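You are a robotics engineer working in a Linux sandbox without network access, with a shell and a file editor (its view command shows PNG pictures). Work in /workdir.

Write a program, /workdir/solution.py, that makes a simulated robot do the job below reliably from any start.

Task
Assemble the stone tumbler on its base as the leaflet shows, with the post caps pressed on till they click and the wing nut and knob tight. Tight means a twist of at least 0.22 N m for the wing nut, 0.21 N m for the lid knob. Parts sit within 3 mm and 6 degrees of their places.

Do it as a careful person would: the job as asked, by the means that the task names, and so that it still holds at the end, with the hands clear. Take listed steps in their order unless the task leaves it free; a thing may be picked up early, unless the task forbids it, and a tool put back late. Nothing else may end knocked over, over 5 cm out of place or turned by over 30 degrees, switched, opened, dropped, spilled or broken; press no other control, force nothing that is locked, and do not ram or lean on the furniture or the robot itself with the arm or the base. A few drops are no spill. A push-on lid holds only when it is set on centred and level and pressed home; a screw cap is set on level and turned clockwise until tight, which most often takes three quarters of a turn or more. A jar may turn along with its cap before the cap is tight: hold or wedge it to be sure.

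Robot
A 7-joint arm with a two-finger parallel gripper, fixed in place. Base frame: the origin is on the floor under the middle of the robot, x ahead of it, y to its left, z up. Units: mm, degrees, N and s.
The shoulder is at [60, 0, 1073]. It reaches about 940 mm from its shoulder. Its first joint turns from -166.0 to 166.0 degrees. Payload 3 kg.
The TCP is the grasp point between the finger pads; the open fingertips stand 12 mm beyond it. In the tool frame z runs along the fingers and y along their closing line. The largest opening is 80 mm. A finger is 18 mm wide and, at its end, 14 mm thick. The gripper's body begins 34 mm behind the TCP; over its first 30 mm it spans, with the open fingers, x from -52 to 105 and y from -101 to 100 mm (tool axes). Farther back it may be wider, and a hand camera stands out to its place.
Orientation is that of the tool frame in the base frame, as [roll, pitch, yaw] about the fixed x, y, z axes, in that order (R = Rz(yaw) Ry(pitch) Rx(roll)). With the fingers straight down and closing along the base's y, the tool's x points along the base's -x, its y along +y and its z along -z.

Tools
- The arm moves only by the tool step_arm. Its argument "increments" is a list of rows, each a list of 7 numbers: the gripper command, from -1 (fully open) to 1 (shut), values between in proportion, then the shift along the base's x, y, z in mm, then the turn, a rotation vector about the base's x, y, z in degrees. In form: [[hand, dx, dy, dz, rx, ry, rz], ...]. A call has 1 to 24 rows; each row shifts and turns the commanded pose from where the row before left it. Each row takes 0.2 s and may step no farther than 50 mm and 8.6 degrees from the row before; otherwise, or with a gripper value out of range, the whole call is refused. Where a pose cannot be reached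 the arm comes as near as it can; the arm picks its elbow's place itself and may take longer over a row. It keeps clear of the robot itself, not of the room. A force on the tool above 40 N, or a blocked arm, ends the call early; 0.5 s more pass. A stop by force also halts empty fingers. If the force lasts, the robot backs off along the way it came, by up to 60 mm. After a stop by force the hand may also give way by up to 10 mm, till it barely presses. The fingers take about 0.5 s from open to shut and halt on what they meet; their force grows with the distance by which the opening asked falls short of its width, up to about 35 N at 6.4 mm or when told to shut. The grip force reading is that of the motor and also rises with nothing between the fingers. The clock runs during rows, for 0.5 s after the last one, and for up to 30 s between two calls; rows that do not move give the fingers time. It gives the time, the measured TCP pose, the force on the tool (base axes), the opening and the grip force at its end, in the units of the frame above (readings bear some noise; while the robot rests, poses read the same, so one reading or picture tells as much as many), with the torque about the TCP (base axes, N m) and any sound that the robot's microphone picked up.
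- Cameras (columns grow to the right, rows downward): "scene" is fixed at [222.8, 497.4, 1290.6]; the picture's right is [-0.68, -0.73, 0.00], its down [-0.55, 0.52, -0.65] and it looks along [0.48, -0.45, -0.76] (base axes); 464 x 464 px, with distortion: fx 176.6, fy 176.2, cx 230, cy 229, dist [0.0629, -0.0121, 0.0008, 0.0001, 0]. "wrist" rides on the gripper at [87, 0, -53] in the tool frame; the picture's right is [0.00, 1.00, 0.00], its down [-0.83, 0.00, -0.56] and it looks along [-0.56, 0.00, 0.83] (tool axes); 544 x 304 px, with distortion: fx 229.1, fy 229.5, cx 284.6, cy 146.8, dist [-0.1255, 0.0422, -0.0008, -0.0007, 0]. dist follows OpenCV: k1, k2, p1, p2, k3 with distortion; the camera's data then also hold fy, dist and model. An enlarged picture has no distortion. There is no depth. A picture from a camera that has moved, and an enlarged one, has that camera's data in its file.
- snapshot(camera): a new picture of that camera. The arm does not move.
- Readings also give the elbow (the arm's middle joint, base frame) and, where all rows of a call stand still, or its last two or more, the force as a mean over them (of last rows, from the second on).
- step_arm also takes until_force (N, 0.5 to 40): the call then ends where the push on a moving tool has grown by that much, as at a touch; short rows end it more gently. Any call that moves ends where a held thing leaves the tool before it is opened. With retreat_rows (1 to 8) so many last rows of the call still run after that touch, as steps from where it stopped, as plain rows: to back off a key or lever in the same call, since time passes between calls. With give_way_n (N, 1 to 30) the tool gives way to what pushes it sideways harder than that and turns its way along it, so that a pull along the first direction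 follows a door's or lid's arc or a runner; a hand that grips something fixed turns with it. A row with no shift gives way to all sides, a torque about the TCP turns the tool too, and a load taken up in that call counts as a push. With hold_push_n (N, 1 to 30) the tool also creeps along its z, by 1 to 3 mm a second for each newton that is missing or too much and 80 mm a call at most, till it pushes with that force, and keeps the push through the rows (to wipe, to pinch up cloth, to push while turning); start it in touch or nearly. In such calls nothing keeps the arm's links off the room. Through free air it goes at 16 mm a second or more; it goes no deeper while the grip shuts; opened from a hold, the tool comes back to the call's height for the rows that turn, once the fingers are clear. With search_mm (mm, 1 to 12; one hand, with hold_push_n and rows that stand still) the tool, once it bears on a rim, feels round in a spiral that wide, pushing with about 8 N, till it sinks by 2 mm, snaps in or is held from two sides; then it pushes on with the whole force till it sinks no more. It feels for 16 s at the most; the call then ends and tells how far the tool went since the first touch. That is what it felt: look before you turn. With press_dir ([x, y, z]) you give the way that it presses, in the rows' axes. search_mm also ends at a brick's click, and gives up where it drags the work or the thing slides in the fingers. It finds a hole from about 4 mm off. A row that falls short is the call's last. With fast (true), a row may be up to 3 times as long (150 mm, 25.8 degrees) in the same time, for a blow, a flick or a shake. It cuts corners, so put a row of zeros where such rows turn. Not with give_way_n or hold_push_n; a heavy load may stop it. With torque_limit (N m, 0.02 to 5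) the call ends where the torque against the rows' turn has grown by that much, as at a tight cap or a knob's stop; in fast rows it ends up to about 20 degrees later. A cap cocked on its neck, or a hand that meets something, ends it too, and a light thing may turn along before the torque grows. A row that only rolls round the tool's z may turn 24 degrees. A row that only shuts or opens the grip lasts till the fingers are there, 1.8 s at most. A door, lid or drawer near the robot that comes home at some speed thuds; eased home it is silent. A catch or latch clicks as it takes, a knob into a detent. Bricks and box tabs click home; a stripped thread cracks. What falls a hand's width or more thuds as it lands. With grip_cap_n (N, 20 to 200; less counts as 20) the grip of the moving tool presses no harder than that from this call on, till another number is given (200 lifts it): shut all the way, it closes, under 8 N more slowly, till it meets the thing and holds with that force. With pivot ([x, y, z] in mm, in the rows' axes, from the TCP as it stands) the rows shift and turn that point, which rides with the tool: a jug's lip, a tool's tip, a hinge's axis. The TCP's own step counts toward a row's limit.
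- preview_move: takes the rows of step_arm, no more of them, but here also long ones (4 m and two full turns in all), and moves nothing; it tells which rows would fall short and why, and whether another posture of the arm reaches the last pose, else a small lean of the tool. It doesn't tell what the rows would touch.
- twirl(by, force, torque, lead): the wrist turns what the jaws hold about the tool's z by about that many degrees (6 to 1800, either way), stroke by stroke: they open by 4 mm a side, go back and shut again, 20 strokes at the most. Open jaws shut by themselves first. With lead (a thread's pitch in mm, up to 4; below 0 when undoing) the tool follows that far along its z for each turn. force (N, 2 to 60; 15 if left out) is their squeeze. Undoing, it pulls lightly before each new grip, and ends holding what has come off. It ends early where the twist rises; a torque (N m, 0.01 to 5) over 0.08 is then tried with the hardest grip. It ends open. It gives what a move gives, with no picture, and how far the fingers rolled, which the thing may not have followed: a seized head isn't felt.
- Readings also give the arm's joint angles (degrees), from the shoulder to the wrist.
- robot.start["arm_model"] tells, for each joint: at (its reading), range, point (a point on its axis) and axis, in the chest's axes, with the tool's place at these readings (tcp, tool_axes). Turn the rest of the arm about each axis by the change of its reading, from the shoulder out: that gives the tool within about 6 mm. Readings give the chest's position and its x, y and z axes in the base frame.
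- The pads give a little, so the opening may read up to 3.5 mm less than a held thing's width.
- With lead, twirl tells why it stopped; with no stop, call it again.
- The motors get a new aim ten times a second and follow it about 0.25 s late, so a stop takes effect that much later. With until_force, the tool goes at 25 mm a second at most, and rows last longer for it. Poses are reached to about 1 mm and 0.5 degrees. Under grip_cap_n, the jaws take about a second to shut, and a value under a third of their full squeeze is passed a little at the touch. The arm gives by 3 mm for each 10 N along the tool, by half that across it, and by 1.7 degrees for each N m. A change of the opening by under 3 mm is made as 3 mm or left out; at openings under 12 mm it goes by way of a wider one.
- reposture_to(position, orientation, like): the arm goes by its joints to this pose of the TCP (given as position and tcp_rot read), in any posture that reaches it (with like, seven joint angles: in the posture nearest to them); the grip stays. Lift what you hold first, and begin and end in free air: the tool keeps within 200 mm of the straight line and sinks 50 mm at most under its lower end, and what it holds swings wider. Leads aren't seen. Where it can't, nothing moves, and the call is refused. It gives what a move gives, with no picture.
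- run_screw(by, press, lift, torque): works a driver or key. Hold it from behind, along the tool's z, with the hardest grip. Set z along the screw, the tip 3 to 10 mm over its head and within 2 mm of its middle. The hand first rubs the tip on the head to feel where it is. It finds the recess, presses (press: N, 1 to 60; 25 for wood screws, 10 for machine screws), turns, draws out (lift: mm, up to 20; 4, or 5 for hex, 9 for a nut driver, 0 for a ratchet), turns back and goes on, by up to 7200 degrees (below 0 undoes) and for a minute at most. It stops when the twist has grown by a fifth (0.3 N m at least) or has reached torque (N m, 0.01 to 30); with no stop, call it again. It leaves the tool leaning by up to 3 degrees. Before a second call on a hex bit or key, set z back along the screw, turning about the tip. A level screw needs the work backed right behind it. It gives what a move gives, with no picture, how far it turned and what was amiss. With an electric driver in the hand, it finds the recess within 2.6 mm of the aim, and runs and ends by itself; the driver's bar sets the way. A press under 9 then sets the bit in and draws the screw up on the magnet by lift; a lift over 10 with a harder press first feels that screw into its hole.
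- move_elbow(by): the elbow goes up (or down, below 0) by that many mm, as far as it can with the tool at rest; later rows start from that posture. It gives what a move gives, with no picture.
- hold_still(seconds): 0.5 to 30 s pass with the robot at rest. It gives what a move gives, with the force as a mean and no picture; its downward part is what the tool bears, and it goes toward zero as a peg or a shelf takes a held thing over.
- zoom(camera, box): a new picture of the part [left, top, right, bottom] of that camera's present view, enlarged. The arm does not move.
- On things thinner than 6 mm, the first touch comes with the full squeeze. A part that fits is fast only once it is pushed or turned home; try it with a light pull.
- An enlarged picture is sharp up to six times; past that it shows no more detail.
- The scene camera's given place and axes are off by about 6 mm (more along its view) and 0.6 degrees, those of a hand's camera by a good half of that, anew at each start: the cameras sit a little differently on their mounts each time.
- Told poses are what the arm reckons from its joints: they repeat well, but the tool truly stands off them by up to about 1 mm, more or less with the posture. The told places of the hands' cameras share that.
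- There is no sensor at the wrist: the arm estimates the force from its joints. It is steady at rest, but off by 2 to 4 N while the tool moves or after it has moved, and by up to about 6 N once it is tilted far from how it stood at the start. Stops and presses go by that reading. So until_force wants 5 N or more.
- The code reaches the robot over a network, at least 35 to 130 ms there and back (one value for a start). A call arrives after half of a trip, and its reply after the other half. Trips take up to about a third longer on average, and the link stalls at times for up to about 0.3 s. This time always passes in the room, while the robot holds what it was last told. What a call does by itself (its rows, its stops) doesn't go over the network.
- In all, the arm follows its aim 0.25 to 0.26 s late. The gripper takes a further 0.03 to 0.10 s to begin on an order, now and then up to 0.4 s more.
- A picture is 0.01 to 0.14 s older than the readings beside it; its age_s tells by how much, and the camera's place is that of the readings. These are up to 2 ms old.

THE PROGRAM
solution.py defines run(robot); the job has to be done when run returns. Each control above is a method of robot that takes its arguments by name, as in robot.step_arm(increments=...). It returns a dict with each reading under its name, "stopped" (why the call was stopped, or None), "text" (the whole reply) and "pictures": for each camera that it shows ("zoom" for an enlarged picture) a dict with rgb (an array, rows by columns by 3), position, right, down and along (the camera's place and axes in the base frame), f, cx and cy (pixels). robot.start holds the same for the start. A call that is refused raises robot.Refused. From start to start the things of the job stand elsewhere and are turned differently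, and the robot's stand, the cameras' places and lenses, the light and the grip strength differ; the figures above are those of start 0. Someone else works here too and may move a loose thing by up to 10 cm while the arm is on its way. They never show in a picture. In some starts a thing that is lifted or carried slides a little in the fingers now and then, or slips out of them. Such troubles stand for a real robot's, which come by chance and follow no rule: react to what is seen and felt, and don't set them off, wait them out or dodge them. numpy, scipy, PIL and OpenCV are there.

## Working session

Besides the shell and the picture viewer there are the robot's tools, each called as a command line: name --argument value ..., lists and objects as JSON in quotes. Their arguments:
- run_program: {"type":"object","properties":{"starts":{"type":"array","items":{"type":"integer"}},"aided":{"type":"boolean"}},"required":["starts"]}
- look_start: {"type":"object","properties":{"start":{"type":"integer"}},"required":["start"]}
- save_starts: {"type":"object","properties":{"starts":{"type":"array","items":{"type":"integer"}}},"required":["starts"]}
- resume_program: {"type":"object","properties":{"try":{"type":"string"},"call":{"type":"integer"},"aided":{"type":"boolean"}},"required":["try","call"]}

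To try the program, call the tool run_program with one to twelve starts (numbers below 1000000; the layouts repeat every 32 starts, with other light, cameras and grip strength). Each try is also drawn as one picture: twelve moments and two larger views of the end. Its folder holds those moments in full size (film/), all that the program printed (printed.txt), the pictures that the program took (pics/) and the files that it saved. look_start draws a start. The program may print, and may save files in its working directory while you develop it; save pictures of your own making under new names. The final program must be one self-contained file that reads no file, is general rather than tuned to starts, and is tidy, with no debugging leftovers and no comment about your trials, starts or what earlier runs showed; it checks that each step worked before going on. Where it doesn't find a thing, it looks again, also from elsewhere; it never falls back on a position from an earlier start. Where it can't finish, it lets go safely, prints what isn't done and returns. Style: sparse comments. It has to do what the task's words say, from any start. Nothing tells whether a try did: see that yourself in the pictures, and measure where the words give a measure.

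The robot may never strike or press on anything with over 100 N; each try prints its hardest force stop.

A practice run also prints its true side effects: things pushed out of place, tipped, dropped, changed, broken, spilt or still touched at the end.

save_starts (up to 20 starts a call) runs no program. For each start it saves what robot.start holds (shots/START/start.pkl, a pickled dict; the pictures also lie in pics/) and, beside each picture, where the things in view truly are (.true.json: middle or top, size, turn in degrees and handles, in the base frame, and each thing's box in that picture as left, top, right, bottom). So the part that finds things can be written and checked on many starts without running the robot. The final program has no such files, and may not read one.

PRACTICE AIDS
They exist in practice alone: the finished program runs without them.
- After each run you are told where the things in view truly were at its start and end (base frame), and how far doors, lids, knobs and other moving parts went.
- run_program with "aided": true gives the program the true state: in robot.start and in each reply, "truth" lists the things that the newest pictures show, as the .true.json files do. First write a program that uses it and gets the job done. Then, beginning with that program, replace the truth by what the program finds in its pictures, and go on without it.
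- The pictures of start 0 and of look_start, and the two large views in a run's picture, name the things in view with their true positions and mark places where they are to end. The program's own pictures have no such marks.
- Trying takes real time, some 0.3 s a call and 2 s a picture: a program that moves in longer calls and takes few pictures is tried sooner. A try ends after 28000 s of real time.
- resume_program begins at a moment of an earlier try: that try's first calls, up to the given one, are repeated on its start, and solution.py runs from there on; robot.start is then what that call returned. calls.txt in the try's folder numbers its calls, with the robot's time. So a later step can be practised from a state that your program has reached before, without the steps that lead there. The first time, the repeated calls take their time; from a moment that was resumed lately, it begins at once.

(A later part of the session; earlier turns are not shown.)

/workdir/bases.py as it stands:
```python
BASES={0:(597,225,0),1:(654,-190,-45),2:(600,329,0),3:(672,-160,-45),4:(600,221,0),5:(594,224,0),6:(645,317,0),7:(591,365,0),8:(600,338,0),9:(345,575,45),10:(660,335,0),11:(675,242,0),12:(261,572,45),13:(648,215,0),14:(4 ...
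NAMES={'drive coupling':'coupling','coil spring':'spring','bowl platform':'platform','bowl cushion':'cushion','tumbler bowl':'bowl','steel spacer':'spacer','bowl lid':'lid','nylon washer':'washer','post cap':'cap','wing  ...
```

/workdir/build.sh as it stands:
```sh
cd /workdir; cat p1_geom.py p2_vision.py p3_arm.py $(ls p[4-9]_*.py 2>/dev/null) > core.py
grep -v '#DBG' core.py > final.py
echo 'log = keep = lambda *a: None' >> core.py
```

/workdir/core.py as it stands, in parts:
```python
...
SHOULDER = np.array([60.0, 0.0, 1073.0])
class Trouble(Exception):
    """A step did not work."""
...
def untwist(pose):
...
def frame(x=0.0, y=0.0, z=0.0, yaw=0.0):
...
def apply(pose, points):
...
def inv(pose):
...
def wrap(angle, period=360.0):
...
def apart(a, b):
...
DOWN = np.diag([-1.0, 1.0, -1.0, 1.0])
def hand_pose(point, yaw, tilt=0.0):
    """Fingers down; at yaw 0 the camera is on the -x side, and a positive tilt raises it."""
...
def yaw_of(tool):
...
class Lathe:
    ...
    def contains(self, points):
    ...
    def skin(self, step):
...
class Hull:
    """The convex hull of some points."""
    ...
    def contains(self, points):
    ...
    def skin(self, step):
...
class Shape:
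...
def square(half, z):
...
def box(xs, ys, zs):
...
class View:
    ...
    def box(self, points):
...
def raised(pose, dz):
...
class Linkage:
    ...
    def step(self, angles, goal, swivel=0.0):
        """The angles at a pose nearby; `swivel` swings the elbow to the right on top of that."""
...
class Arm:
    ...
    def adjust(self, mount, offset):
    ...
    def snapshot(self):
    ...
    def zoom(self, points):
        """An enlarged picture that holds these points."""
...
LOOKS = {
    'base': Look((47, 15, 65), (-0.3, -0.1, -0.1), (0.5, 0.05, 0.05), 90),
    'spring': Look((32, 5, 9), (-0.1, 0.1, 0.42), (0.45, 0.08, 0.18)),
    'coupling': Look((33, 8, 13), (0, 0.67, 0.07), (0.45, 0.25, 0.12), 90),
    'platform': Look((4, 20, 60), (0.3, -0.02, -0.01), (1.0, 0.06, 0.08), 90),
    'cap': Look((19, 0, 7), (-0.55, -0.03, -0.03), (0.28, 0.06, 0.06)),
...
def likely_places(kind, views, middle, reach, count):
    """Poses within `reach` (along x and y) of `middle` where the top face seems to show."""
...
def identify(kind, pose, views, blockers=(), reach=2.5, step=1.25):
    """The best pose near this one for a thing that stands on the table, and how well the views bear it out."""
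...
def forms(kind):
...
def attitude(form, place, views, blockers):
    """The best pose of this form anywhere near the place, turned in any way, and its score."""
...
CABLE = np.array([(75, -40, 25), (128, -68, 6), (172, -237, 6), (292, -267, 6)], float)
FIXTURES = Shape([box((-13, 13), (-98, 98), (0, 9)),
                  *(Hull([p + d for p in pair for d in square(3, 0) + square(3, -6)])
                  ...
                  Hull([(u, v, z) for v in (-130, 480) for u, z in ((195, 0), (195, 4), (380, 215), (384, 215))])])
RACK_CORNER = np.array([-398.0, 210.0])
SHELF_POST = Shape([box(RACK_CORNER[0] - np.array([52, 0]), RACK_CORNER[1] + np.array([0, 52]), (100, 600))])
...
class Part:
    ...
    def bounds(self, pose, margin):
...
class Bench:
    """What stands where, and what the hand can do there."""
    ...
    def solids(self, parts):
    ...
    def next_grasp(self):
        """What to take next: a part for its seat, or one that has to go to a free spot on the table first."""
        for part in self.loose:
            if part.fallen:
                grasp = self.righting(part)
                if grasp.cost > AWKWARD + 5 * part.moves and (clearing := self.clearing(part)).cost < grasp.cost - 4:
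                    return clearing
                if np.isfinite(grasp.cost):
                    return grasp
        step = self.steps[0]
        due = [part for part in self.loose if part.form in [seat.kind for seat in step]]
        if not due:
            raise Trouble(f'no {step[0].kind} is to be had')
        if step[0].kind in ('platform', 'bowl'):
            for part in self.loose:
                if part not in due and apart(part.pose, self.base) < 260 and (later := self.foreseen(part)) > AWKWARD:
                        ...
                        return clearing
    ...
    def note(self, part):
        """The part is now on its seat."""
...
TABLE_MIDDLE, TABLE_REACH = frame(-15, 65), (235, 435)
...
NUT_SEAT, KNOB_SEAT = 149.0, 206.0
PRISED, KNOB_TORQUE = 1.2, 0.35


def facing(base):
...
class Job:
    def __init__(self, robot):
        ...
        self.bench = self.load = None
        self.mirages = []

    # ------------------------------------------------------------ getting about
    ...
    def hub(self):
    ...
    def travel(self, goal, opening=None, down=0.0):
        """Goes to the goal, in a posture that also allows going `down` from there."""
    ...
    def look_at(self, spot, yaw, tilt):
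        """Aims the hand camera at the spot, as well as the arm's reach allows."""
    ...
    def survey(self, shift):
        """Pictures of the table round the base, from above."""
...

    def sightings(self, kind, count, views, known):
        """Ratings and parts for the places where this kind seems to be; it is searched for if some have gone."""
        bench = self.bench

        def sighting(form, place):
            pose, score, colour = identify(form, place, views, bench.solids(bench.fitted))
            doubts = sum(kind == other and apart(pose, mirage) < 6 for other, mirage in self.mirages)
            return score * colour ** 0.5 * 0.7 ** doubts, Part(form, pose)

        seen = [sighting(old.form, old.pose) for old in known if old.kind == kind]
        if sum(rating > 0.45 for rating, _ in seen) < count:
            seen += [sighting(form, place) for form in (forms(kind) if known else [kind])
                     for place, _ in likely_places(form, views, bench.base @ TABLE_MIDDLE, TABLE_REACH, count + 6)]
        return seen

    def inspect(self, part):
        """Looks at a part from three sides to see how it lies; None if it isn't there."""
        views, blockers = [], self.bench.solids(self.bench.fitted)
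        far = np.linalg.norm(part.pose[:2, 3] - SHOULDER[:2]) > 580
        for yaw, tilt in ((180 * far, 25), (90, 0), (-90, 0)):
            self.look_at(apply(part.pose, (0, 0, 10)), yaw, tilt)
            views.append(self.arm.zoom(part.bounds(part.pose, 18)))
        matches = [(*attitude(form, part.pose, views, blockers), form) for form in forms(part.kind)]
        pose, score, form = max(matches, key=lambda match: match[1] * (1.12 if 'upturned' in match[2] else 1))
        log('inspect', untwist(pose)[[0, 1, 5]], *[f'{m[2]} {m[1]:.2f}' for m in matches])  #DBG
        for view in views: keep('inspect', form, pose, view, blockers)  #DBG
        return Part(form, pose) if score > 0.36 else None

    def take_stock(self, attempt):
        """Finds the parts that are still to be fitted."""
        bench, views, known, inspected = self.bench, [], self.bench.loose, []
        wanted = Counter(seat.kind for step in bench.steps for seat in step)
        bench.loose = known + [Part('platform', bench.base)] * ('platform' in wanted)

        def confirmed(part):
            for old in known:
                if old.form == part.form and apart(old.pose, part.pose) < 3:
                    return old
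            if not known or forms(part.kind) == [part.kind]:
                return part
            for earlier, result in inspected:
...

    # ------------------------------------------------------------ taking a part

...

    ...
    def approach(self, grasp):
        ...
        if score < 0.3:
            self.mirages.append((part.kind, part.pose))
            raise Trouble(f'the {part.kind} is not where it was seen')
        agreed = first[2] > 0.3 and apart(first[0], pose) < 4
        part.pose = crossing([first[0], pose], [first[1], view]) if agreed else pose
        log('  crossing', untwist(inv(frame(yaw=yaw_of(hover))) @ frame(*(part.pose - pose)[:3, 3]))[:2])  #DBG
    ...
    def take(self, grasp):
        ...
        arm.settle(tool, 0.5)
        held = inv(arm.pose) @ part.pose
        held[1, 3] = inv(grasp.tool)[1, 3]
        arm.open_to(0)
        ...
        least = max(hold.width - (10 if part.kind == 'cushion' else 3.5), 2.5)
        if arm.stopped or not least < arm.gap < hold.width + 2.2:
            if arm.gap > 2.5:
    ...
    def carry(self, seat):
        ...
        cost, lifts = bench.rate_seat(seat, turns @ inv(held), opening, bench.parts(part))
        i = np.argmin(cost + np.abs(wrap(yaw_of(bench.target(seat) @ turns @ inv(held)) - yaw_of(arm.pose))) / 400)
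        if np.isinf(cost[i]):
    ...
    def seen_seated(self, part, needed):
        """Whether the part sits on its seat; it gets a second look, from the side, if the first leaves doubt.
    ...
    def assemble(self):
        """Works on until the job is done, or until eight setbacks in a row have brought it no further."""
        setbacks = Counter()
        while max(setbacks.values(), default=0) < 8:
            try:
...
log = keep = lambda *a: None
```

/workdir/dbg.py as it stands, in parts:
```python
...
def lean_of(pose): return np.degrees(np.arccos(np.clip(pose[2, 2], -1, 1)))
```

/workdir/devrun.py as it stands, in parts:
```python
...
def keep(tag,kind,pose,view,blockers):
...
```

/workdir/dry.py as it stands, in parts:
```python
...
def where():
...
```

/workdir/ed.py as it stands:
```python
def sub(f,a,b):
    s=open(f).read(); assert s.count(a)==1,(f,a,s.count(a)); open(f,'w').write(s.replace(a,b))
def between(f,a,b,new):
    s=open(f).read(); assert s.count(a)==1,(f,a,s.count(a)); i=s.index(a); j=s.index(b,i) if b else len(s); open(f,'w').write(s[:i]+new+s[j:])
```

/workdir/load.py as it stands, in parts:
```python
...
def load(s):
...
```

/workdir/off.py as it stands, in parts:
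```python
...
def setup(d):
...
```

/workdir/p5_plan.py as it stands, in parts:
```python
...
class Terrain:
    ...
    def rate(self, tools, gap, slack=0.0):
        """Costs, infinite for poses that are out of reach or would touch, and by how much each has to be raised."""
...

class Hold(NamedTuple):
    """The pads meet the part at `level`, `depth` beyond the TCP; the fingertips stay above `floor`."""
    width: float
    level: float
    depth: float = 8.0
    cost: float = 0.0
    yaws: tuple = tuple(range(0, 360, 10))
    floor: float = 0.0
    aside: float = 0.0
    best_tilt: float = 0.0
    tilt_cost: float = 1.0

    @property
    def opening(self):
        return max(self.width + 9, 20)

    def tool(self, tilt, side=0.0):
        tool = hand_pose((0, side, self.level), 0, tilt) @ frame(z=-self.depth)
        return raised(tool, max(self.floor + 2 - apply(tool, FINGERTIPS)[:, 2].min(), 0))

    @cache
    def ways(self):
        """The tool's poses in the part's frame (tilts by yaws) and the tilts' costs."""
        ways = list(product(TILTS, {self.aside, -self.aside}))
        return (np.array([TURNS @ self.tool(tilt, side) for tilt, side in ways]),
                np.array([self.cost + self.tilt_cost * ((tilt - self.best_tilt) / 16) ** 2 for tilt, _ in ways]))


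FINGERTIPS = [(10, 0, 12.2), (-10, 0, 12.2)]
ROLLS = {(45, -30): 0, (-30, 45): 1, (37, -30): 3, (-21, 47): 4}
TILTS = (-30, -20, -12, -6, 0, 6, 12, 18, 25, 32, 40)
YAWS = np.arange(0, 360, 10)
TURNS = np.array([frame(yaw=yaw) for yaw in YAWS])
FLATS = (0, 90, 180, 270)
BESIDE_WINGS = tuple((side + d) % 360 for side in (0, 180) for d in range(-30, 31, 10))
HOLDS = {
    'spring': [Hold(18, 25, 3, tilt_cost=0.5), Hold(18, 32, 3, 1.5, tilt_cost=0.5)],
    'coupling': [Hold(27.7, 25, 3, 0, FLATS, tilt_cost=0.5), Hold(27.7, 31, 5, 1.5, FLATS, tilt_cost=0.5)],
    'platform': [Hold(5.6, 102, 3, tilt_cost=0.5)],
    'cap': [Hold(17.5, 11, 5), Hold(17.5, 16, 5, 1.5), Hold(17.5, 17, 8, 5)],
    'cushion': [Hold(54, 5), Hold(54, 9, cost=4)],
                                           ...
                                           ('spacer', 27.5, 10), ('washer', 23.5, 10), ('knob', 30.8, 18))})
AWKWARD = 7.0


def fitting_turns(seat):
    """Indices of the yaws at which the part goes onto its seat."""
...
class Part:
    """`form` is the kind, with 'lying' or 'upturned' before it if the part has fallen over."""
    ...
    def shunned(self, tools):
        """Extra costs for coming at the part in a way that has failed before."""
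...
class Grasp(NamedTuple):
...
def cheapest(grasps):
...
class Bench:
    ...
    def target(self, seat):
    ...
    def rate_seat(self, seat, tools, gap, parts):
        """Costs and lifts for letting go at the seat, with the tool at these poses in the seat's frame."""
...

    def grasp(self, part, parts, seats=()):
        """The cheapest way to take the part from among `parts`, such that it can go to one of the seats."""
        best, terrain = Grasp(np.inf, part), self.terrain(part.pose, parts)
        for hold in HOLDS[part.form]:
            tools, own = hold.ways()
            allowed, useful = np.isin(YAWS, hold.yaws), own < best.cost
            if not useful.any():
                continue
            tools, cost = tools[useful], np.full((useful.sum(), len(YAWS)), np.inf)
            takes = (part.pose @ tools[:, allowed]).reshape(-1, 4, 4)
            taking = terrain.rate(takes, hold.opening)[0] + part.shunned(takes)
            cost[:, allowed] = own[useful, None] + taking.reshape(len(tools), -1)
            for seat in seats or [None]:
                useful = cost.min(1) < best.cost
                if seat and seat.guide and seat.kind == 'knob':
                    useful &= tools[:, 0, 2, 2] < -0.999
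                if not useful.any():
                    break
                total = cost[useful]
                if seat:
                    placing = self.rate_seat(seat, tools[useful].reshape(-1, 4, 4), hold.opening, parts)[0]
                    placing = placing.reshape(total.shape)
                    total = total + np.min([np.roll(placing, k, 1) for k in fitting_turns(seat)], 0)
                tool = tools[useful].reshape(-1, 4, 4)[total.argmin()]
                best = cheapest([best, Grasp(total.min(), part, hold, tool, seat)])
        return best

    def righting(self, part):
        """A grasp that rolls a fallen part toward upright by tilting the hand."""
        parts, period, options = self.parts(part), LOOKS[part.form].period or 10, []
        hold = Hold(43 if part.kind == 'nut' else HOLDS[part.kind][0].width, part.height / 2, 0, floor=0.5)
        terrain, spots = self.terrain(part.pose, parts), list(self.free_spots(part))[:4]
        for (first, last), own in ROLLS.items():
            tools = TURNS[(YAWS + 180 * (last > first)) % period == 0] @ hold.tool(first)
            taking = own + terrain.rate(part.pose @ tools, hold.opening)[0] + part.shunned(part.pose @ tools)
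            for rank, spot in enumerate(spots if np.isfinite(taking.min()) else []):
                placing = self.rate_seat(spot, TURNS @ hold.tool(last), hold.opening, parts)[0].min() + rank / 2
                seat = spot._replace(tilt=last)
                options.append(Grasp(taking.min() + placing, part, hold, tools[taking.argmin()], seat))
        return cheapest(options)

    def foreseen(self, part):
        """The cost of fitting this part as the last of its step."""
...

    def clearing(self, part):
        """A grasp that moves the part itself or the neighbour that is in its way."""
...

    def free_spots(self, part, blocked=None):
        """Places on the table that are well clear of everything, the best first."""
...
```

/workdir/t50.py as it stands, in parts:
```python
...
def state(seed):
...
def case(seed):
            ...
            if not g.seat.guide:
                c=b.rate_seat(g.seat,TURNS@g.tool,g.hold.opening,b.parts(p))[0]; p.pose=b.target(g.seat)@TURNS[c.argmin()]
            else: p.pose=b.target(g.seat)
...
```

```bash
cd /workdir; cp -r p*.py bak1/ 2>/dev/null; mkdir -p vers/v2src; cp p[1-6]_*.py vers/v2src/; cat > e1.py <<'E'
from ed import *
f='p5_plan.py'
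between(f,"class Hold(NamedTuple):","FINGERTIPS = [",'''class Hold(NamedTuple):
    """The pads meet the part at `level`, `depth` beyond the TCP; the fingertips stay above `floor`.

    In a tight place the hand may stand `ahead` of the part's middle, or `skew` degrees off its yaws.
    """
    width: float
    level: float
    depth: float = 8.0
    cost: float = 0.0
    yaws: tuple = tuple(range(0, 360, 10))
    floor: float = 0.0
    aside: float = 0.0
    best_tilt: float = 0.0
    tilt_cost: float = 1.0
    ahead: float = 0.0
    skew: float = 0.0

    @property
    def opening(self):
        return max(self.width + 9, 20) + 0.4 * self.skew

    def tool(self, tilt, side=0.0):
        tool = hand_pose((self.ahead, side, self.level), 0, tilt) @ frame(z=-self.depth)
        return raised(tool, max(self.floor + 2 - apply(tool, FINGERTIPS)[:, 2].min(), 0))

    @cache
    def ways(self):
        """The tool's poses in the part's frame (tilts by yaws) and the tilts' costs."""
        ways = list(product(TILTS, {self.aside, -self.aside}))
        return (np.array([TURNS @ self.tool(tilt, side) for tilt, side in ways]),
                np.array([self.cost + self.tilt_cost * ((tilt - self.best_tilt) / 16) ** 2 for tilt, _ in ways]))


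''')
sub(f,"AWKWARD = 7.0\n",'''MAKESHIFTS = {form: [hold._replace(cost=hold.cost + 4 + abs(ahead) / 2 + skew / 8, ahead=ahead, skew=skew)
                     for skew in (0, 10, 20, 30)[:1 + 3 * ('lying' in form)] for ahead in (0, 5, -5)
                     for hold in holds if (skew or ahead) and LOOKS[form].face[2] < 30]
              for form, holds in HOLDS.items()}
AWKWARD = 7.0
''')
between(f,"    def grasp(self, part, parts, seats=()):","    def foreseen(",'''    def grasp(self, part, parts, seats=()):
        """The cheapest way to take the part from among `parts`, such that it can go to one of the seats."""
        best, terrain = Grasp(np.inf, part), self.terrain(part.pose, parts)
        sequels = {seat: self.sequel(part, seat) for seat in seats}
        for hold in HOLDS[part.form] + MAKESHIFTS[part.form] * (not any(seat.guide for seat in seats)):
            tools, own = hold.ways()
            allowed = np.isin(YAWS, np.add.outer(hold.yaws, (hold.skew, -hold.skew)) % 360)
            useful = own < best.cost
            if not useful.any():
                continue
            tools, cost = tools[useful], np.full((useful.sum(), len(YAWS)), np.inf)
            takes = (part.pose @ tools[:, allowed]).reshape(-1, 4, 4)
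            taking = terrain.rate(takes, hold.opening)[0] + part.shunned(takes)
            cost[:, allowed] = own[useful, None] + taking.reshape(len(tools), -1)
            for seat in seats or [None]:
                useful = cost.min(1) < best.cost
                if seat and seat.guide and seat.kind == 'knob':
                    useful &= tools[:, 0, 2, 2] < -0.999
                if not useful.any():
                    break
                total = cost[useful]
                if seat:
                    placing = self.rate_seat(seat, tools[useful].reshape(-1, 4, 4), hold.opening, parts)[0]
                    placing = placing.reshape(total.shape)
                    total = total + np.min([np.roll(placing, -k, 1) + sequels[seat][k] for k in fitting_turns(seat)], 0)
                tool = tools[useful].reshape(-1, 4, 4)[total.argmin()]
                best = cheapest([best, Grasp(total.min(), part, hold, tool, seat)])
        return best

    def rolls(self, part, place):
        """Ways to right a fallen part at a place: hold, last tilt, and for each yaw of the part the tool and its cost."""
        hold = Hold(43 if part.kind == 'nut' else HOLDS[part.kind][0].width, part.height / 2, 0, floor=0.5)
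        terrain, rolls = self.terrain(place, self.parts(part)), ROLLS
        if part.form == 'upturned knob':
            hold, rolls = hold._replace(level=15, depth=8), WIDE_ROLLS
        for (first, last), own in rolls.items():
            tools = TURNS @ frame(yaw=180 * (last > first)) @ hold.tool(first)
            yield hold, last, tools, own + terrain.rate(place @ tools, hold.opening)[0]

    def sequel(self, part, seat):
        """For each yaw at which the part may be set down, the cost of righting it from there if that is still due."""
        if not part.fallen or seat.tilt is not None:
            return np.zeros(len(YAWS))
        costs = np.min([roll[-1] for roll in self.rolls(part, self.target(seat))], 0)
        return np.resize(costs.reshape(-1, LOOKS[part.form].period // 10 or 1).min(0), len(YAWS)).clip(0, 30) / 2

    def righting(self, part):
        """A grasp that rolls a fallen part toward upright by tilting the hand."""
        parts, spots, options = self.parts(part), list(self.free_spots(part))[:4], []
        for hold, last, tools, taking in self.rolls(part, part.pose):
            taking = np.where(YAWS % (LOOKS[part.form].period or 10), np.inf, taking + part.shunned(part.pose @ tools))
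            for rank, spot in enumerate(spots if np.isfinite(taking.min()) else []):
                placing = self.rate_seat(spot, TURNS @ hold.tool(last), hold.opening, parts)[0].min() + rank / 2
                seat = spot._replace(tilt=last)
                options.append(Grasp(taking.min() + placing, part, hold, tools[taking.argmin()], seat))
        return cheapest(options)

''')
sub(f,"TILTS = (","WIDE_ROLLS = {(52, -35): 0, (-35, 52): 1}\nTILTS = (")
between(f,"    def clearing(self, part):","    def free_spots(",'''    def clearing(self, part, depth=2):
        """A grasp that moves the part itself or a neighbour that is in its way."""
        best = self.removal(part)
        if best.cost <= AWKWARD:
            return best
        near = [other for other in self.loose if other is not part and apart(other.pose, part.pose) < 130 + other.size]
        alone = self.grasp(part, self.parts(part, *near))
        if alone.cost >= best.cost - 4:
            return best
        best = cheapest([best] + [self.removal(other, part) for other in near
                                  if self.grasp(part, self.parts(part, other)).cost < best.cost - 4])
        if np.isfinite(best.cost) or not depth:
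            return best
        tool = part.pose @ alone.tool[None]
        crowd = [other for other in near if np.isinf(self.terrain(part.pose, [other]).rate(tool, alone.hold.opening)[0])]
        best = cheapest(self.removal(other, part, crowd) for other in crowd)
        return best if np.isfinite(best.cost) else cheapest(self.clearing(other, depth - 1) for other in crowd)

    def removal(self, part, blocked=None, crowd=()):
        """A grasp that takes the part to a free spot; the cost includes that of then taking `blocked`."""
        if part.moves >= 3 or np.isinf(self.grasp(part, self.parts(part)).cost):
            return Grasp(np.inf)
        options = []
        for seat in self.free_spots(part, blocked):
            grasp = self.grasp(part, self.parts(part), [seat])
            if blocked and np.isfinite(grasp.cost):
                freed = self.grasp(blocked, self.parts(part, blocked, *crowd) + [Part(part.form, self.target(seat))])
                grasp = grasp._replace(cost=grasp.cost + freed.cost + 2)
            options.append(grasp)
            if sum(np.isfinite(option.cost) for option in options) > 2 or grasp.cost < 4:
                break
        return cheapest(options)

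''')
E
python3 e1.py; sh build.sh; sed -i 's/c=b.rate_seat(g.seat,TURNS@g.tool,g.hold.opening,b.parts(p))\[0\];/c=b.rate_seat(g.seat,TURNS@g.tool,g.hold.opening,b.parts(p))[0]+b.sequel(p,g.seat);/' t50.py; time python3 t50.py "[16, 35, 41, 75, 107, 111, 114, 127, 151, 165,195]" -1
```

```text
16 B615 lying cap(-105,31) yaw-155 r539 2s move lying cap c11; RIGHT lying cap c0
35 B624 lying spring(175,-65) yaw45 r762 2s move lying spring c11; RIGHT lying spring c0
41 B644 lying cap(-91,23) yaw-136 r587 1s move lying cap c24; RIGHT lying cap c0
75 B644 upturned cap(-55,-86) yaw177 r552 2s move upturned cap c16; RIGHT upturned cap c0
107 B579 lying spring(175,38) yaw45 r756 2s move lying spring c11; RIGHT lying spring c0
111 B642 upturned cap(133,49) yaw26 r783 2s fit cap c1; fit cap c6; FAIL no cap is to be had (alone inf)
114 B606 lying spring(-120,-131) yaw-17 r446 1s move lying spring c3; RIGHT lying spring c1
127 B637 upturned cap(-86,39) yaw17 r590 2s move upturned cap c23; RIGHT upturned cap c0
151 B655 upturned cap(-86,0) yaw170 r571 2s move upturned cap c20; RIGHT upturned cap c0
165 B606 upturned cap(86,-18) yaw-61 r678 4s fit cap c3; fit cap c2; fit cap c3; FAIL no cap is to be had (alone inf)
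195 B637 lying spring(125,40) yaw120 r764 2s move cushion c7; move lying spring c4; RIGHT lying spring c1
11 2 [111, 165]
real	0m14.358s
user	0m25.521s
sys	0m0.585s
```

```bash
cd /workdir; cat > e2.py <<'E'
from ed import *
f='p6_job.py'
sub(f,"        self.mirages = []\n","        self.mirages, self.disturbed = [], False\n")
between(f,"    def sightings(self","    # ------------------------------------------------------------ taking a part",'''    def sightings(self, kind, count, views, known):
        """Ratings and parts for the places where this kind seems to be; it is searched for if some have gone."""
        bench = self.bench

        def sighting(form, place):
            pose, score, colour = identify(form, place, views, bench.solids(bench.fitted))
            doubts = sum(kind == other and apart(pose, mirage) < 6 for other, mirage in self.mirages)
            doubts += 2 * LEAFLET.contains(apply(inv(bench.base) @ pose, (0, 0, 4)))
            return score * colour ** 0.5 * 0.7 ** doubts, Part(form, pose)

        seen = [sighting(old.form, old.pose) for old in known if old.kind == kind]
        if sum(rating > 0.45 for rating, _ in seen) < count:
            seen += [sighting(form, place) for form in (forms(kind) if self.disturbed else [kind])
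                     for place, _ in likely_places(form, views, bench.base @ TABLE_MIDDLE, TABLE_REACH, count + 6)]
        return seen

    def inspect(self, part, others):
        """Looks at a part from three sides to see how it lies; None if it isn't there."""
        views, blockers = [], self.bench.solids(self.bench.fitted + others)
        far = np.linalg.norm(part.pose[:2, 3] - SHOULDER[:2]) > 580
        for yaw, tilt in ((180 * far, 25), (90, 0), (-90, 0)):
            self.look_at(apply(part.pose, (0, 0, 10)), yaw, tilt)
            views.append(self.arm.zoom(part.bounds(part.pose, 18)))
        matches = [(*attitude(form, part.pose, views, blockers), form) for form in forms(part.kind)]
        pose, score, form = max(matches, key=lambda match: match[1] * (1.12 if 'upturned' in match[2] else 1))
        log('inspect', untwist(pose)[[0, 1, 5]], *[f'{m[2]} {m[1]:.2f}' for m in matches])  #DBG
        for view in views: keep('inspect', form, pose, view, blockers)  #DBG
        return Part(form, pose) if score > 0.36 else None

    def take_stock(self, attempt):
        """Finds the parts that are still to be fitted."""
        bench, views, known, inspected = self.bench, [], self.bench.loose, []
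        wanted = Counter(seat.kind for step in bench.steps for seat in step)
        bench.loose = known + [Part('platform', bench.base)] * ('platform' in wanted)

        def confirmed(part, plain):
            for old in known:
                if plain and old.form == part.form and apart(old.pose, part.pose) < 3:
                    return old
            if plain and not (self.disturbed and forms(part.kind) != [part.kind]):
                return part
            for earlier, result in inspected:
                if earlier.kind == part.kind and apart(earlier.pose, part.pose) < 12:
                    return result
            inspected.append((part, self.inspect(part, found)))
            return inspected[-1][1]

        def free(part):
            return (np.abs((inv(bench.base) @ part.pose)[:2, 3]).max() > 76 and
                    all(apart(part.pose, other.pose) > 0.6 * (part.size + other.size) for other in found))

        for k, least in ((attempt, PLAIN), (attempt + 1, FAINT)):
            views += self.survey(apply(frame(yaw=140 * k), (35 * bool(k), 0, 0)))
            seen, found = [s for kind, count in wanted.items() for s in self.sightings(kind, count, views, known)], []
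            for rating, part in sorted(seen, key=lambda s: -s[0] - (s[0] > PLAIN and s[1].kind == 'bowl')):
                if rating > least and sum(other.kind == part.kind for other in found) < wanted[part.kind] and free(part):
                    if (part := confirmed(part, rating > PLAIN)) and free(part):
                        found.append(part)
                        log('found', part.form, untwist(part.pose)[[0, 1, 5]], rating)  #DBG
            if len(found) == sum(wanted.values()):
                break
        bench.loose, self.disturbed = found, True
        for old in known:
            missing = sum(part.kind == old.kind for part in found) < wanted[old.kind]
            if missing and bench.steps and old.seat in bench.steps[0] and self.seen_seated(old, 0.15):
                bench.note(old)

''')
sub(f,"PRISED, KNOB_TORQUE = 1.2, 0.35\n","PRISED, KNOB_TORQUE = 1.2, 0.35\nPLAIN, FAINT = 0.27, 0.15\n")
sub(f,"""            self.mirages.append((part.kind, part.pose))
            raise""","""            self.mirages.append((part.kind, part.pose))
            if part.fallen:
                self.bench.loose.remove(part)
            raise""")
sub(f,"held = inv(arm.pose) @ part.pose\n","held = inv(arm.pose) @ part.pose @ frame(yaw=wrap(yaw_of(grasp.tool), 90) * bool(hold.skew))\n")
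sub(f,"least < arm.gap < hold.width + 2.2:","least < arm.gap < hold.width + 2.2 + 0.4 * hold.skew:")
sub(f,"""        i = np.argmin(cost + np.abs(""","""        cost += bench.sequel(part, seat)[fitting_turns(seat)]
        i = np.argmin(cost + np.abs(""")
sub(f,"until eight setbacks in a row","until a dozen setbacks in a row")
sub(f,"default=0) < 8:","default=0) < 12:")
f='p5_plan.py'
between(f,"FIXTURES = Shape(","RACK_CORNER",'''LEAFLET = Hull([(u, v, z) for v in (-130, 480) for u, z in ((195, 0), (195, 4), (380, 215), (384, 215), (384, 0))])
FIXTURES = Shape([LEAFLET, box((-13, 13), (-98, 98), (0, 9)),
                  *(Hull([p + d for p in pair for d in square(3, 0) + square(3, -6)])
                    for pair in zip(CABLE, CABLE[1:]))])
''')
sub(f,"""        due = [part for part in self.loose if part.form in [seat.kind for seat in step]]
        if not due:
            raise Trouble(f'no {step[0].kind} is to be had')
""","""        due = [part for part in self.loose if part.form in [seat.kind for seat in step]]
        if not due:
            seen = any(part.kind == step[0].kind for part in self.loose)
            raise Trouble(f'there is no room to right the {step[0].kind}' if seen else f'no {step[0].kind} is in sight')
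""")
E
python3 e2.py; sh build.sh; awk 'length>120' final.py; python3 - <<'E'
from core import *
import time
t=time.time(); print(len(FIXTURES.skin(2.5)),time.time()-t)
E
cat > t49.py <<'E'
from dbg import *
import core,time
core.log=lambda *a:None
B,parts=pickle.load(open('s20b.pkl','rb'))
b=Bench(B); b.loose=[Part(f,p) for f,p in parts]
for s in [s for s in b.steps[0] if s.at!=(50,-50)]:
    p=Part(s.kind,b.target(s)); p.seat=s; b.note(p)
for n in range(6):
    t=time.time(); g=b.next_grasp(); p=g.part; print(p.form,round(g.cost,1),g.hold[:4],g.hold[-2:],'tilt',lean_of(g.tool@DOWN).round(),g.seat,round(time.time()-t))
    if g.seat.tilt is not None: break
    c=b.rate_seat(g.seat,TURNS@g.tool,g.hold.opening,b.parts(p))[0]+b.sequel(p,g.seat); p.pose=b.target(g.seat)@TURNS[c.argmin()]; p.moves+=1
E
python3 t49.py
```

```text
        """Ways to right a fallen part at a place: hold, last tilt, and for each yaw of the part the tool and its cost."""
        crowd = [other for other in near if np.isinf(self.terrain(part.pose, [other]).rate(tool, alone.hold.opening)[0])]
                if rating > least and sum(other.kind == part.kind for other in found) < wanted[part.kind] and free(part):
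82830 0.21071743965148926
bowl 8.7 (4, 64, 3, 0.0) (0.0, 0.0) tilt 40.0 Seat(kind='bowl', z=0, guide=0, at=(np.float64(53.60000000000002), np.float64(338.6)), slide=0.0, tilt=None, snag=0.0) 2
lying spring 6.5 (18, 9.0, 8, 5.25) (0, 10) tilt 18.0 Seat(kind='spring', z=0, guide=0, at=(np.float64(-90.0), np.float64(-235.0)), slide=0.0, tilt=None, snag=0.0) 1
lying spring 0.2 (18, np.float64(8.769263784685622), 0, 0.0) (0.0, 0.0) tilt 45.0 Seat(kind='spring', z=0, guide=0, at=(np.float64(-120.0), np.float64(-205.0)), slide=0.0, tilt=-30, snag=0.0) 1
```

```bash
cd /workdir; cat > e3.py <<'E'
from ed import *
f='p5_plan.py'
between(f,"LEAFLET = Hull(","RACK_CORNER",'''LEAFLET_CORNER = (195, -130)
FIXTURES = Shape([box((-13, 13), (-98, 98), (0, 9)),
                  *(Hull([p + d for p in pair for d in square(3, 0) + square(3, -6)])
                    for pair in zip(CABLE, CABLE[1:])),
                  Hull([(u, v, z) for v in (-130, 480) for u, z in ((195, 0), (195, 4), (380, 215), (384, 215))])])
''')
sub(f,'"""Ways to right a fallen part at a place: hold, last tilt, and for each yaw of the part the tool and its cost."""','"""Ways to right a fallen part at a place: the hold, the last tilt, and by the part\'s yaw, tools and costs."""')
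sub(f,"""        tool = part.pose @ alone.tool[None]
        crowd = [other for other in near if np.isinf(self.terrain(part.pose, [other]).rate(tool, alone.hold.opening)[0])]
""","""        tool, gap = part.pose @ alone.tool[None], alone.hold.opening
        crowd = [other for other in near if np.isinf(self.terrain(part.pose, [other]).rate(tool, gap)[0])]
""")
f='p6_job.py'
sub(f,"doubts += 2 * LEAFLET.contains(apply(inv(bench.base) @ pose, (0, 0, 4)))","doubts += 2 * all((inv(bench.base) @ pose)[:2, 3] > LEAFLET_CORNER)")
sub(f,"""                if rating > least and sum(other.kind == part.kind for other in found) < wanted[part.kind] and free(part):
""","""                if rating > least and lacking(part.kind) and free(part):
""")
sub(f,"""        def free(part):
""","""        def lacking(kind):
            return sum(part.kind == kind for part in found) < wanted[kind]

        def free(part):
""")
sub(f,"""            missing = sum(part.kind == old.kind for part in found) < wanted[old.kind]
            if missing and bench.steps""","""            if lacking(old.kind) and bench.steps""")
E
python3 e3.py; sh build.sh; awk 'length>120' final.py; cat exp.py; cat res.py; grep -n "" runs/064_start20/calls.txt | sed -n '290,315p'; cat runs/064_start20/solution.py | wc -l
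```

```text
import core, devrun
from core import *
from devrun import log
def main(robot):
    job=Job(robot); job.measure_base(); log('base',untwist(job.bench.base),job.arm.reply['t'],job.arm.angles)
    job.take_stock(0)
    job.travel(job.hub())
def run(robot): devrun.run(robot,main)
import core, devrun, pickle
from core import *
from devrun import log, keep
def resumed(robot, cal, offset, upto):
    r=robot.hold_still(seconds=0.5); r['pictures']=robot.snapshot(camera='wrist')['pictures']; r['arm_model']=pickle.load(open('/workdir/shots/15/start.pkl','rb'))['arm_model']; robot.start=r
    job=Job(robot); a=job.arm; a.grip=1-a.gap/40
    a.adjust(twist(cal[:3],cal[3:6]),frame(*offset)); b=job.bench=Bench(frame(*cal[6:]))
    for step in STEPS[:upto]:
        for s in step:
            p=Part(s.kind,b.base); b.loose.append(p); p.pose=b.target(s); p.seat=s; p.fast=s.kind!='nut'; b.note(p)
    return job
def st(a,tag='',c=None):
    r=a.reply; log(tag,f"t={r['t']:.0f} p={a.point} yaw={yaw_of(a.pose):.1f} F={a.force} M={r['moment']} gap={a.gap} gf={r['gripper_force']} {(a.stopped or '')[:60]}")
def truth(robot,names=('wing nut','bowl platform','post cap')):
    r=robot.snapshot(camera='wrist'); log('   truth',[(t['name'][-4:],t['centre'],t['yaw']) for t in r.get('truth',[]) if t['name'] in names])
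290:290 633.8 s zoom
291:291 638.7 s step_arm
292:292 638.8 s zoom
293:293 644.3 s step_arm
294:294 645.8 s step_arm
295:295 645.9 s zoom
296:296 653.9 s step_arm
297:297 653.9 s zoom
298:298 659.5 s step_arm
299:299 659.5 s zoom
300:300 660.9 s step_arm
301:301 663.3 s step_arm
302:302 664.3 s step_arm
303:303 666.0 s step_arm
304:304 666.1 s zoom
305:305 668.0 s step_arm
306:306 669.4 s step_arm
307:307 670.5 s step_arm
308:308 673.9 s step_arm
309:309 674.0 s snapshot
310:310 676.6 s step_arm
311:311 676.6 s snapshot
312:312 679.2 s step_arm
313:313 679.3 s snapshot
314:314 682.1 s step_arm
315:315 682.1 s snapshot
1881
```

```bash
cd /workdir; cat > t51.py <<'E'
from off import *
import off
keepcal=[]; oc=off.calibrate
def cal(*a): r=oc(*a); keepcal.append(r); return r
off.calibrate=cal
B,view,ws=off.setup(sys.argv[1] if (sys:=__import__('sys')) else 0); pickle.dump(keepcal[0],open('cal.pkl','wb')); print([untwist(x) for x in keepcal[0]])
E
python3 t51.py runs/064_start20
cat > exp2.py <<'E'
import core, devrun, pickle
from core import *
from devrun import log
class Stop(Exception): pass
def resumed(robot):
    r=robot.hold_still(seconds=0.5); r['pictures']=robot.snapshot(camera='wrist')['pictures']; r['arm_model']=pickle.load(open('/workdir/shots/15/start.pkl','rb'))['arm_model']; robot.start=r
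    mount,offset,B=pickle.load(open('/workdir/cal.pkl','rb'))
    job=Job(robot); a=job.arm; a.grip=1-a.gap/40; a.adjust(mount,offset); job.bench=Bench(B); return job
def main(robot):
    job=resumed(robot); b=job.bench
    b.loose=[Part(f,p) for f,p in pickle.load(open('/workdir/s20a.pkl','rb'))[1]]
    for s in [s for s in b.steps[0] if s.at!=(50,-50)]:
        p=next(p for p in b.loose if p.kind==s.kind); p.seat=s; p.pose=b.target(s); b.note(p)
    b.loose=[p for p in b.loose if p.kind!='spring']
    job.disturbed=True; state=[0]; ng=b.next_grasp
    def next_grasp():
        g=ng()
        if g.seat.guide and g.part.kind!='spring':
            if state[0]: raise Stop
            state[0]=1; return b.righting(next(p for p in b.loose if p.kind=='knob'))
        return g
    b.next_grasp=next_grasp
    try: job.assemble()
    except Stop: pass
    job.travel(job.hub())
def run(robot): devrun.run(robot,main)
E
printf "import sys; sys.path.insert(0,'/workdir')\nfrom exp2 import run\n" > solution.py
```

```text
[array([ 0.72,  5.02, -4.95, -0.23, -0.02,  0.43]), array([-0.62, -0.39,  0.  ,  0.  ,  0.  ,  0.  ]), array([263.12, 581.22, 730.44,   0.  ,   0.  ,  44.88])]
```

resume_program --try "064_start20" --call 308 --aided true

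```text
start 20: the program ran to its end; ended at 1411 s after 316 calls; force stops 0; side effects: none; picture: runs/065_start20/film.png
truly, at the start (base frame, mm): drive coupling middle [118.0, 536.0, 746.0], turned -73.0 degrees; coil spring middle [232.0, 445.0, 747.0], turned 152.0 degrees; coil spring middle [226.0, 320.0, 747.0], turned -94.0 degrees; coil spring middle [314.0, 730.0, 747.0], turned -172.0 degrees; coil spring middle [394.0, 668.0, 747.0], turned -169.0 degrees; bowl platform middle [515.0, 439.0, 794.0], turned 141.0 degrees; bowl cushion middle [179.0, 488.0, 735.0], turned 131.0 degrees; tumbler bowl middle [184.0, 814.0, 767.0], turned 38.0 degrees; steel spacer middle [132.0, 436.0, 735.0], turned -25.0 degrees; bowl lid middle [16.0, 670.0, 744.0], turned -113.0 degrees; nylon washer middle [421.0, 379.0, 735.0], turned -134.0 degrees; post cap middle [79.0, 487.0, 740.0], turned -46.0 degrees; post cap middle [272.0, 708.0, 740.0], turned 108.0 degrees; post cap middle [356.0, 457.0, 740.0], turned -68.0 degrees; post cap middle [180.0, 392.0, 740.0], turned -34.0 degrees; wing nut middle [376.0, 286.0, 739.0], turned 157.0 degrees
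truly, at the end (base frame, mm): drive coupling middle [263.0, 582.0, 796.0], turned -45.0 degrees; coil spring middle [192.0, 582.0, 797.0], turned 152.0 degrees; coil spring middle [263.0, 654.0, 797.0], turned -94.0 degrees; coil spring middle [335.0, 582.0, 797.0], turned -6.0 degrees; coil spring middle [264.0, 511.0, 797.0], turned -166.0 degrees; bowl platform middle [515.0, 439.0, 794.0], turned 141.0 degrees; bowl cushion middle [179.0, 488.0, 735.0], turned 131.0 degrees; tumbler bowl middle [64.0, 860.0, 767.0], turned 125.0 degrees; steel spacer middle [132.0, 436.0, 735.0], turned -25.0 degrees; bowl lid middle [16.0, 670.0, 744.0], turned -113.0 degrees; nylon washer middle [421.0, 379.0, 735.0], turned -134.0 degrees; post cap middle [79.0, 487.0, 740.0], turned -46.0 degrees; post cap middle [455.0, 312.0, 740.0], turned 109.0 degrees; post cap middle [356.0, 457.0, 740.0], turned -68.0 degrees; post cap middle [180.0, 392.0, 740.0], turned -34.0 degrees; wing nut middle [376.0, 286.0, 739.0], turned 157.0 degrees
Setback: the spring had fallen over.
Setback: the knob had fallen over.
Setback: the knob had fallen over.
Setback: the knob had fallen over.
Setback: the washer is not where it was seen.
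```

```bash
cd /workdir; grep -v '^   #\|^found\|swing' runs/065_start20/log.txt | cut -c1-200 | head -150; grep '^found.*washer\|^found.*knob' runs/065_start20/log.txt
```

```text
inspect [261.71 775.95  94.65] spring 0.18 lying spring 0.61
GRASP bowl 8.62 tilt 40.00 bowl@[ 54. 339.] TABLE 736.20
  sight bowl [-0.57 -1.12 -0.  ] 0.67 0.74 0.58
  sight bowl [ 0.38  0.06 -0.  ] 0.70 0.88 0.59
  crossing [ 0.05 -0.12]
  gap 4.30 [ 0.21 -0.26 -0.6 ]
  held [-0.01  1.97  1.39  0.5  -0.52 -1.28] 0.69 0.62
  held [ 0.01 -0.13 -0.45  0.79  0.41  0.24] 0.72 0.67
  slid 1.62
  touch 2.96 [-1.1  0.   2.8]
  put bowl@[ 54. 339.] TABLE lift 0.00 at [ 0.75  0.37 -0.05 -0.3  -0.09  0.18] [0.5 0.8 1.4]
GRASP spring 6.51 tilt 18.00 spring@[ -90. -235.] TABLE 774.60
  sight spring [ 0.26 -0.05  0.28] 0.67 0.27 0.48
  sight spring [-0.17 -0.61 -0.43] 0.71 0.29 0.57
  crossing [-0.62 -0.  ]
  gap 17.60 [1.16 0.88 0.27]
  held [-0.    0.92  0.45  0.   -0.   -0.  ] 0.73 0.67
  held [ 0.   -0.05  0.01 -0.   -0.   -0.  ] 0.79 0.63
  slid 0.06
  touch 2.60 [-0.2  1.7  2.1]
  put spring@[ -90. -235.] TABLE lift 0.00 at [ 0.46 -0.33 -0.41 -0.19  0.3   0.06] [1.3 1.1 1.5]
GRASP spring 0.21 tilt 45.00 spring@[-120. -205.] TABLE 803.20
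  sight spring [ 2.03 -1.4   0.39] 0.53 0.35 0.44
  sight spring [-0.41 -0.53 -1.47] 0.64 0.29 0.55
  crossing [-0.31  0.02]
  gap 17.30 [0.75 0.95 0.61]
  held [-0.   -0.47  1.56 -0.    0.   -0.  ] 0.34 0.33
  held [ 0.    0.59  1.35  0.   -0.    0.  ] 0.58 0.49
  slid 1.47
  put spring@[-120. -205.] TABLE lift 1.50 at [-1.58 -0.41  0.28 -0.06  0.   -0.16] [1.34 0.13 0.45]
PRINT Setback: the spring had fallen over.
inspect [320.99 353.91  44.88] spring 0.90 lying spring 0.49
GRASP spring 0.77 tilt 6.00 spring@[ 50 -50] 904.70
  sight spring [-0.61 -0.56  0.  ] 0.91 0.57 0.79
  sight spring [-0.09  0.3   0.  ] 0.88 0.55 0.72
  crossing [-0.02  0.  ]
  gap 18.00 [ 1.11  2.76 -1.02]
  held [-0.    0.58  0.85 -0.   -0.    0.  ] 0.72 0.46
  held [ 0.    0.58 -0.03  0.   -0.    0.  ] 0.60 0.45
  slid 0.58
  touch 3.00 [-2.6  1.3  1.2]
  put spring@[ 50 -50] lift 0.00 at [ 0.44 -0.29 -0.   -0.03  0.09 -0.  ] [-0.3  1.8  0.6]
  seated [ 0. -0.  0.  0.  0. -0.] 0.90
GRASP cap 1.43 tilt 6.00 cap@[ -61. -326.] TABLE 946.10
  sight cap [-1.12 -0.1  -0.  ] 0.94 0.97 0.90
  sight cap [ 0.65 -0.44 -0.  ] 0.97 0.92 0.78
  crossing [-0.64  0.02]
  gap 16.90 [-0.13  0.76 -0.22]
  held [-0.    0.01  1.48 -0.    0.   -0.  ] 0.48 0.31
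  held [-0.    0.11  1.27 -0.    0.   -0.  ] 0.18 0.25
  slid 0.00
  touch 4.40 [-0.27 -0.66  1.07]
  put cap@[ -61. -326.] TABLE lift 0.00 at [-0.34  0.51  1.4  -0.1   0.    0.01] [-0.2  1.5  0.6]
GRASP knob 0.31 tilt 45.00 knob@[-114. -210.] TABLE 974.00
  sight knob [1.14 0.38 0.  ] 0.94 0.84 0.93
  sight knob [-0.18 -0.62  0.  ] 0.92 0.75 0.80
  crossing [-0.46  0.04]
  gap 31.00 [0.07 0.86 1.94]
  held [-0.    1.12  0.74  0.   -0.    0.  ] 0.79 0.73
  held [ 0.   -0.03  0.11 -0.   -0.   -0.  ] 0.84 0.65
  slid 0.11
  put knob@[-114. -210.] TABLE lift 1.50 at [ 1.19 -1.66  0.53 -0.04  0.26  0.02] [-0.31  0.88  0.58]
PRINT Setback: the knob had fallen over.
inspect [339.49 325.62  44.88] knob 0.83 lying knob 0.50 upturned knob 0.90
inspect [454.48 311.35  44.88] cap 0.98 lying cap 0.65 upturned cap 0.75
GRASP knob 0.32 tilt 52.00 knob@[-114. -210.] TABLE 1096.20
  sight knob [ 1.01  0.83 -0.  ] 0.95 0.93 0.83
  sight knob [-0.39  0.78 -0.  ] 0.96 0.92 0.83
  crossing [-0.08  0.12]
  gap 31.00 [ 0.02  0.74 -0.15]
  held [-0.    0.07 -1.29 -0.    0.   -0.  ] 0.45 0.23
  held [-0.    0.76  1.38  0.    0.    0.  ] 0.89 0.63
  slid 1.57
  put knob@[-114. -210.] TABLE lift 1.50 at [ 0.46  2.84 -0.43  0.15 -0.31 -0.01] [0.28 1.99 0.98]
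PRINT Setback: the knob had fallen over.
inspect [328.12 358.72 104.88] knob 0.53 lying knob 0.80 upturned knob 0.43
GRASP knob 0.63 tilt 45.00 knob@[-100. -215.] TABLE 1195.50
  sight knob [ 1.43 -0.26  0.91] 0.82 0.80 0.68
  sight knob [ 1.    0.43 -0.21] 0.78 0.67 0.59
  crossing [-0.98  0.04]
  gap 31.00 [0.06 3.42 0.46]
  held [ 0.    1.1   4.57 -0.   -0.    0.  ] 0.48 0.47
  held [ 0.   -0.07 -1.07  0.   -0.   -0.  ] 0.56 0.41
  slid 1.07
  put knob@[-100. -215.] TABLE lift 1.50 at [ 3.4   0.1   1.1  -0.15 -0.2   0.05] [ 0.25  3.58 -0.08]
PRINT Setback: the knob had fallen over.
inspect [346.6  358.31  44.88] knob 0.93 lying knob 0.51 upturned knob 0.74
inspect [585.81 461.41  44.88] washer 0.32 lying washer 0.42
GRASP washer 0.18 tilt 6.00 washer@[-150. -165.] TABLE 1328.00
  sight washer [-1.46 -1.89  4.91] 0.36 0.15 0.24
  sight washer [  0.05   4.48 -10.84] 0.10 0.14 0.15
PRINT Setback: the washer is not where it was seen.
inspect [421.38 378.88  44.88] washer 0.85 lying washer 0.30
real 598 {'hold_still': [1, 0.4], 'snapshot': [49, 26.800000000000004], 'step_arm': [207, 376.79999999999984], 'zoom': [59, 31.399999999999995]}
found knob [260.98 400.91  44.88] 0.80
found washer [420.92 376.72  44.88] 0.28
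found knob [260.98 400.91  44.88] 0.82
found washer [420.92 376.72  44.88] 0.41
found upturned knob [339.49 325.62  44.88] 0.72
found washer [420.92 376.72  44.88] 0.41
found lying knob [328.12 358.72 104.88] 0.65
found washer [420.92 376.72  44.88] 0.55
found knob [346.6  358.31  44.88] 0.82
found lying washer [585.81 461.41  44.88] 0.31
found knob [346.6  358.31  44.88] 0.80
found washer [421.38 378.88  44.88] 0.49
```

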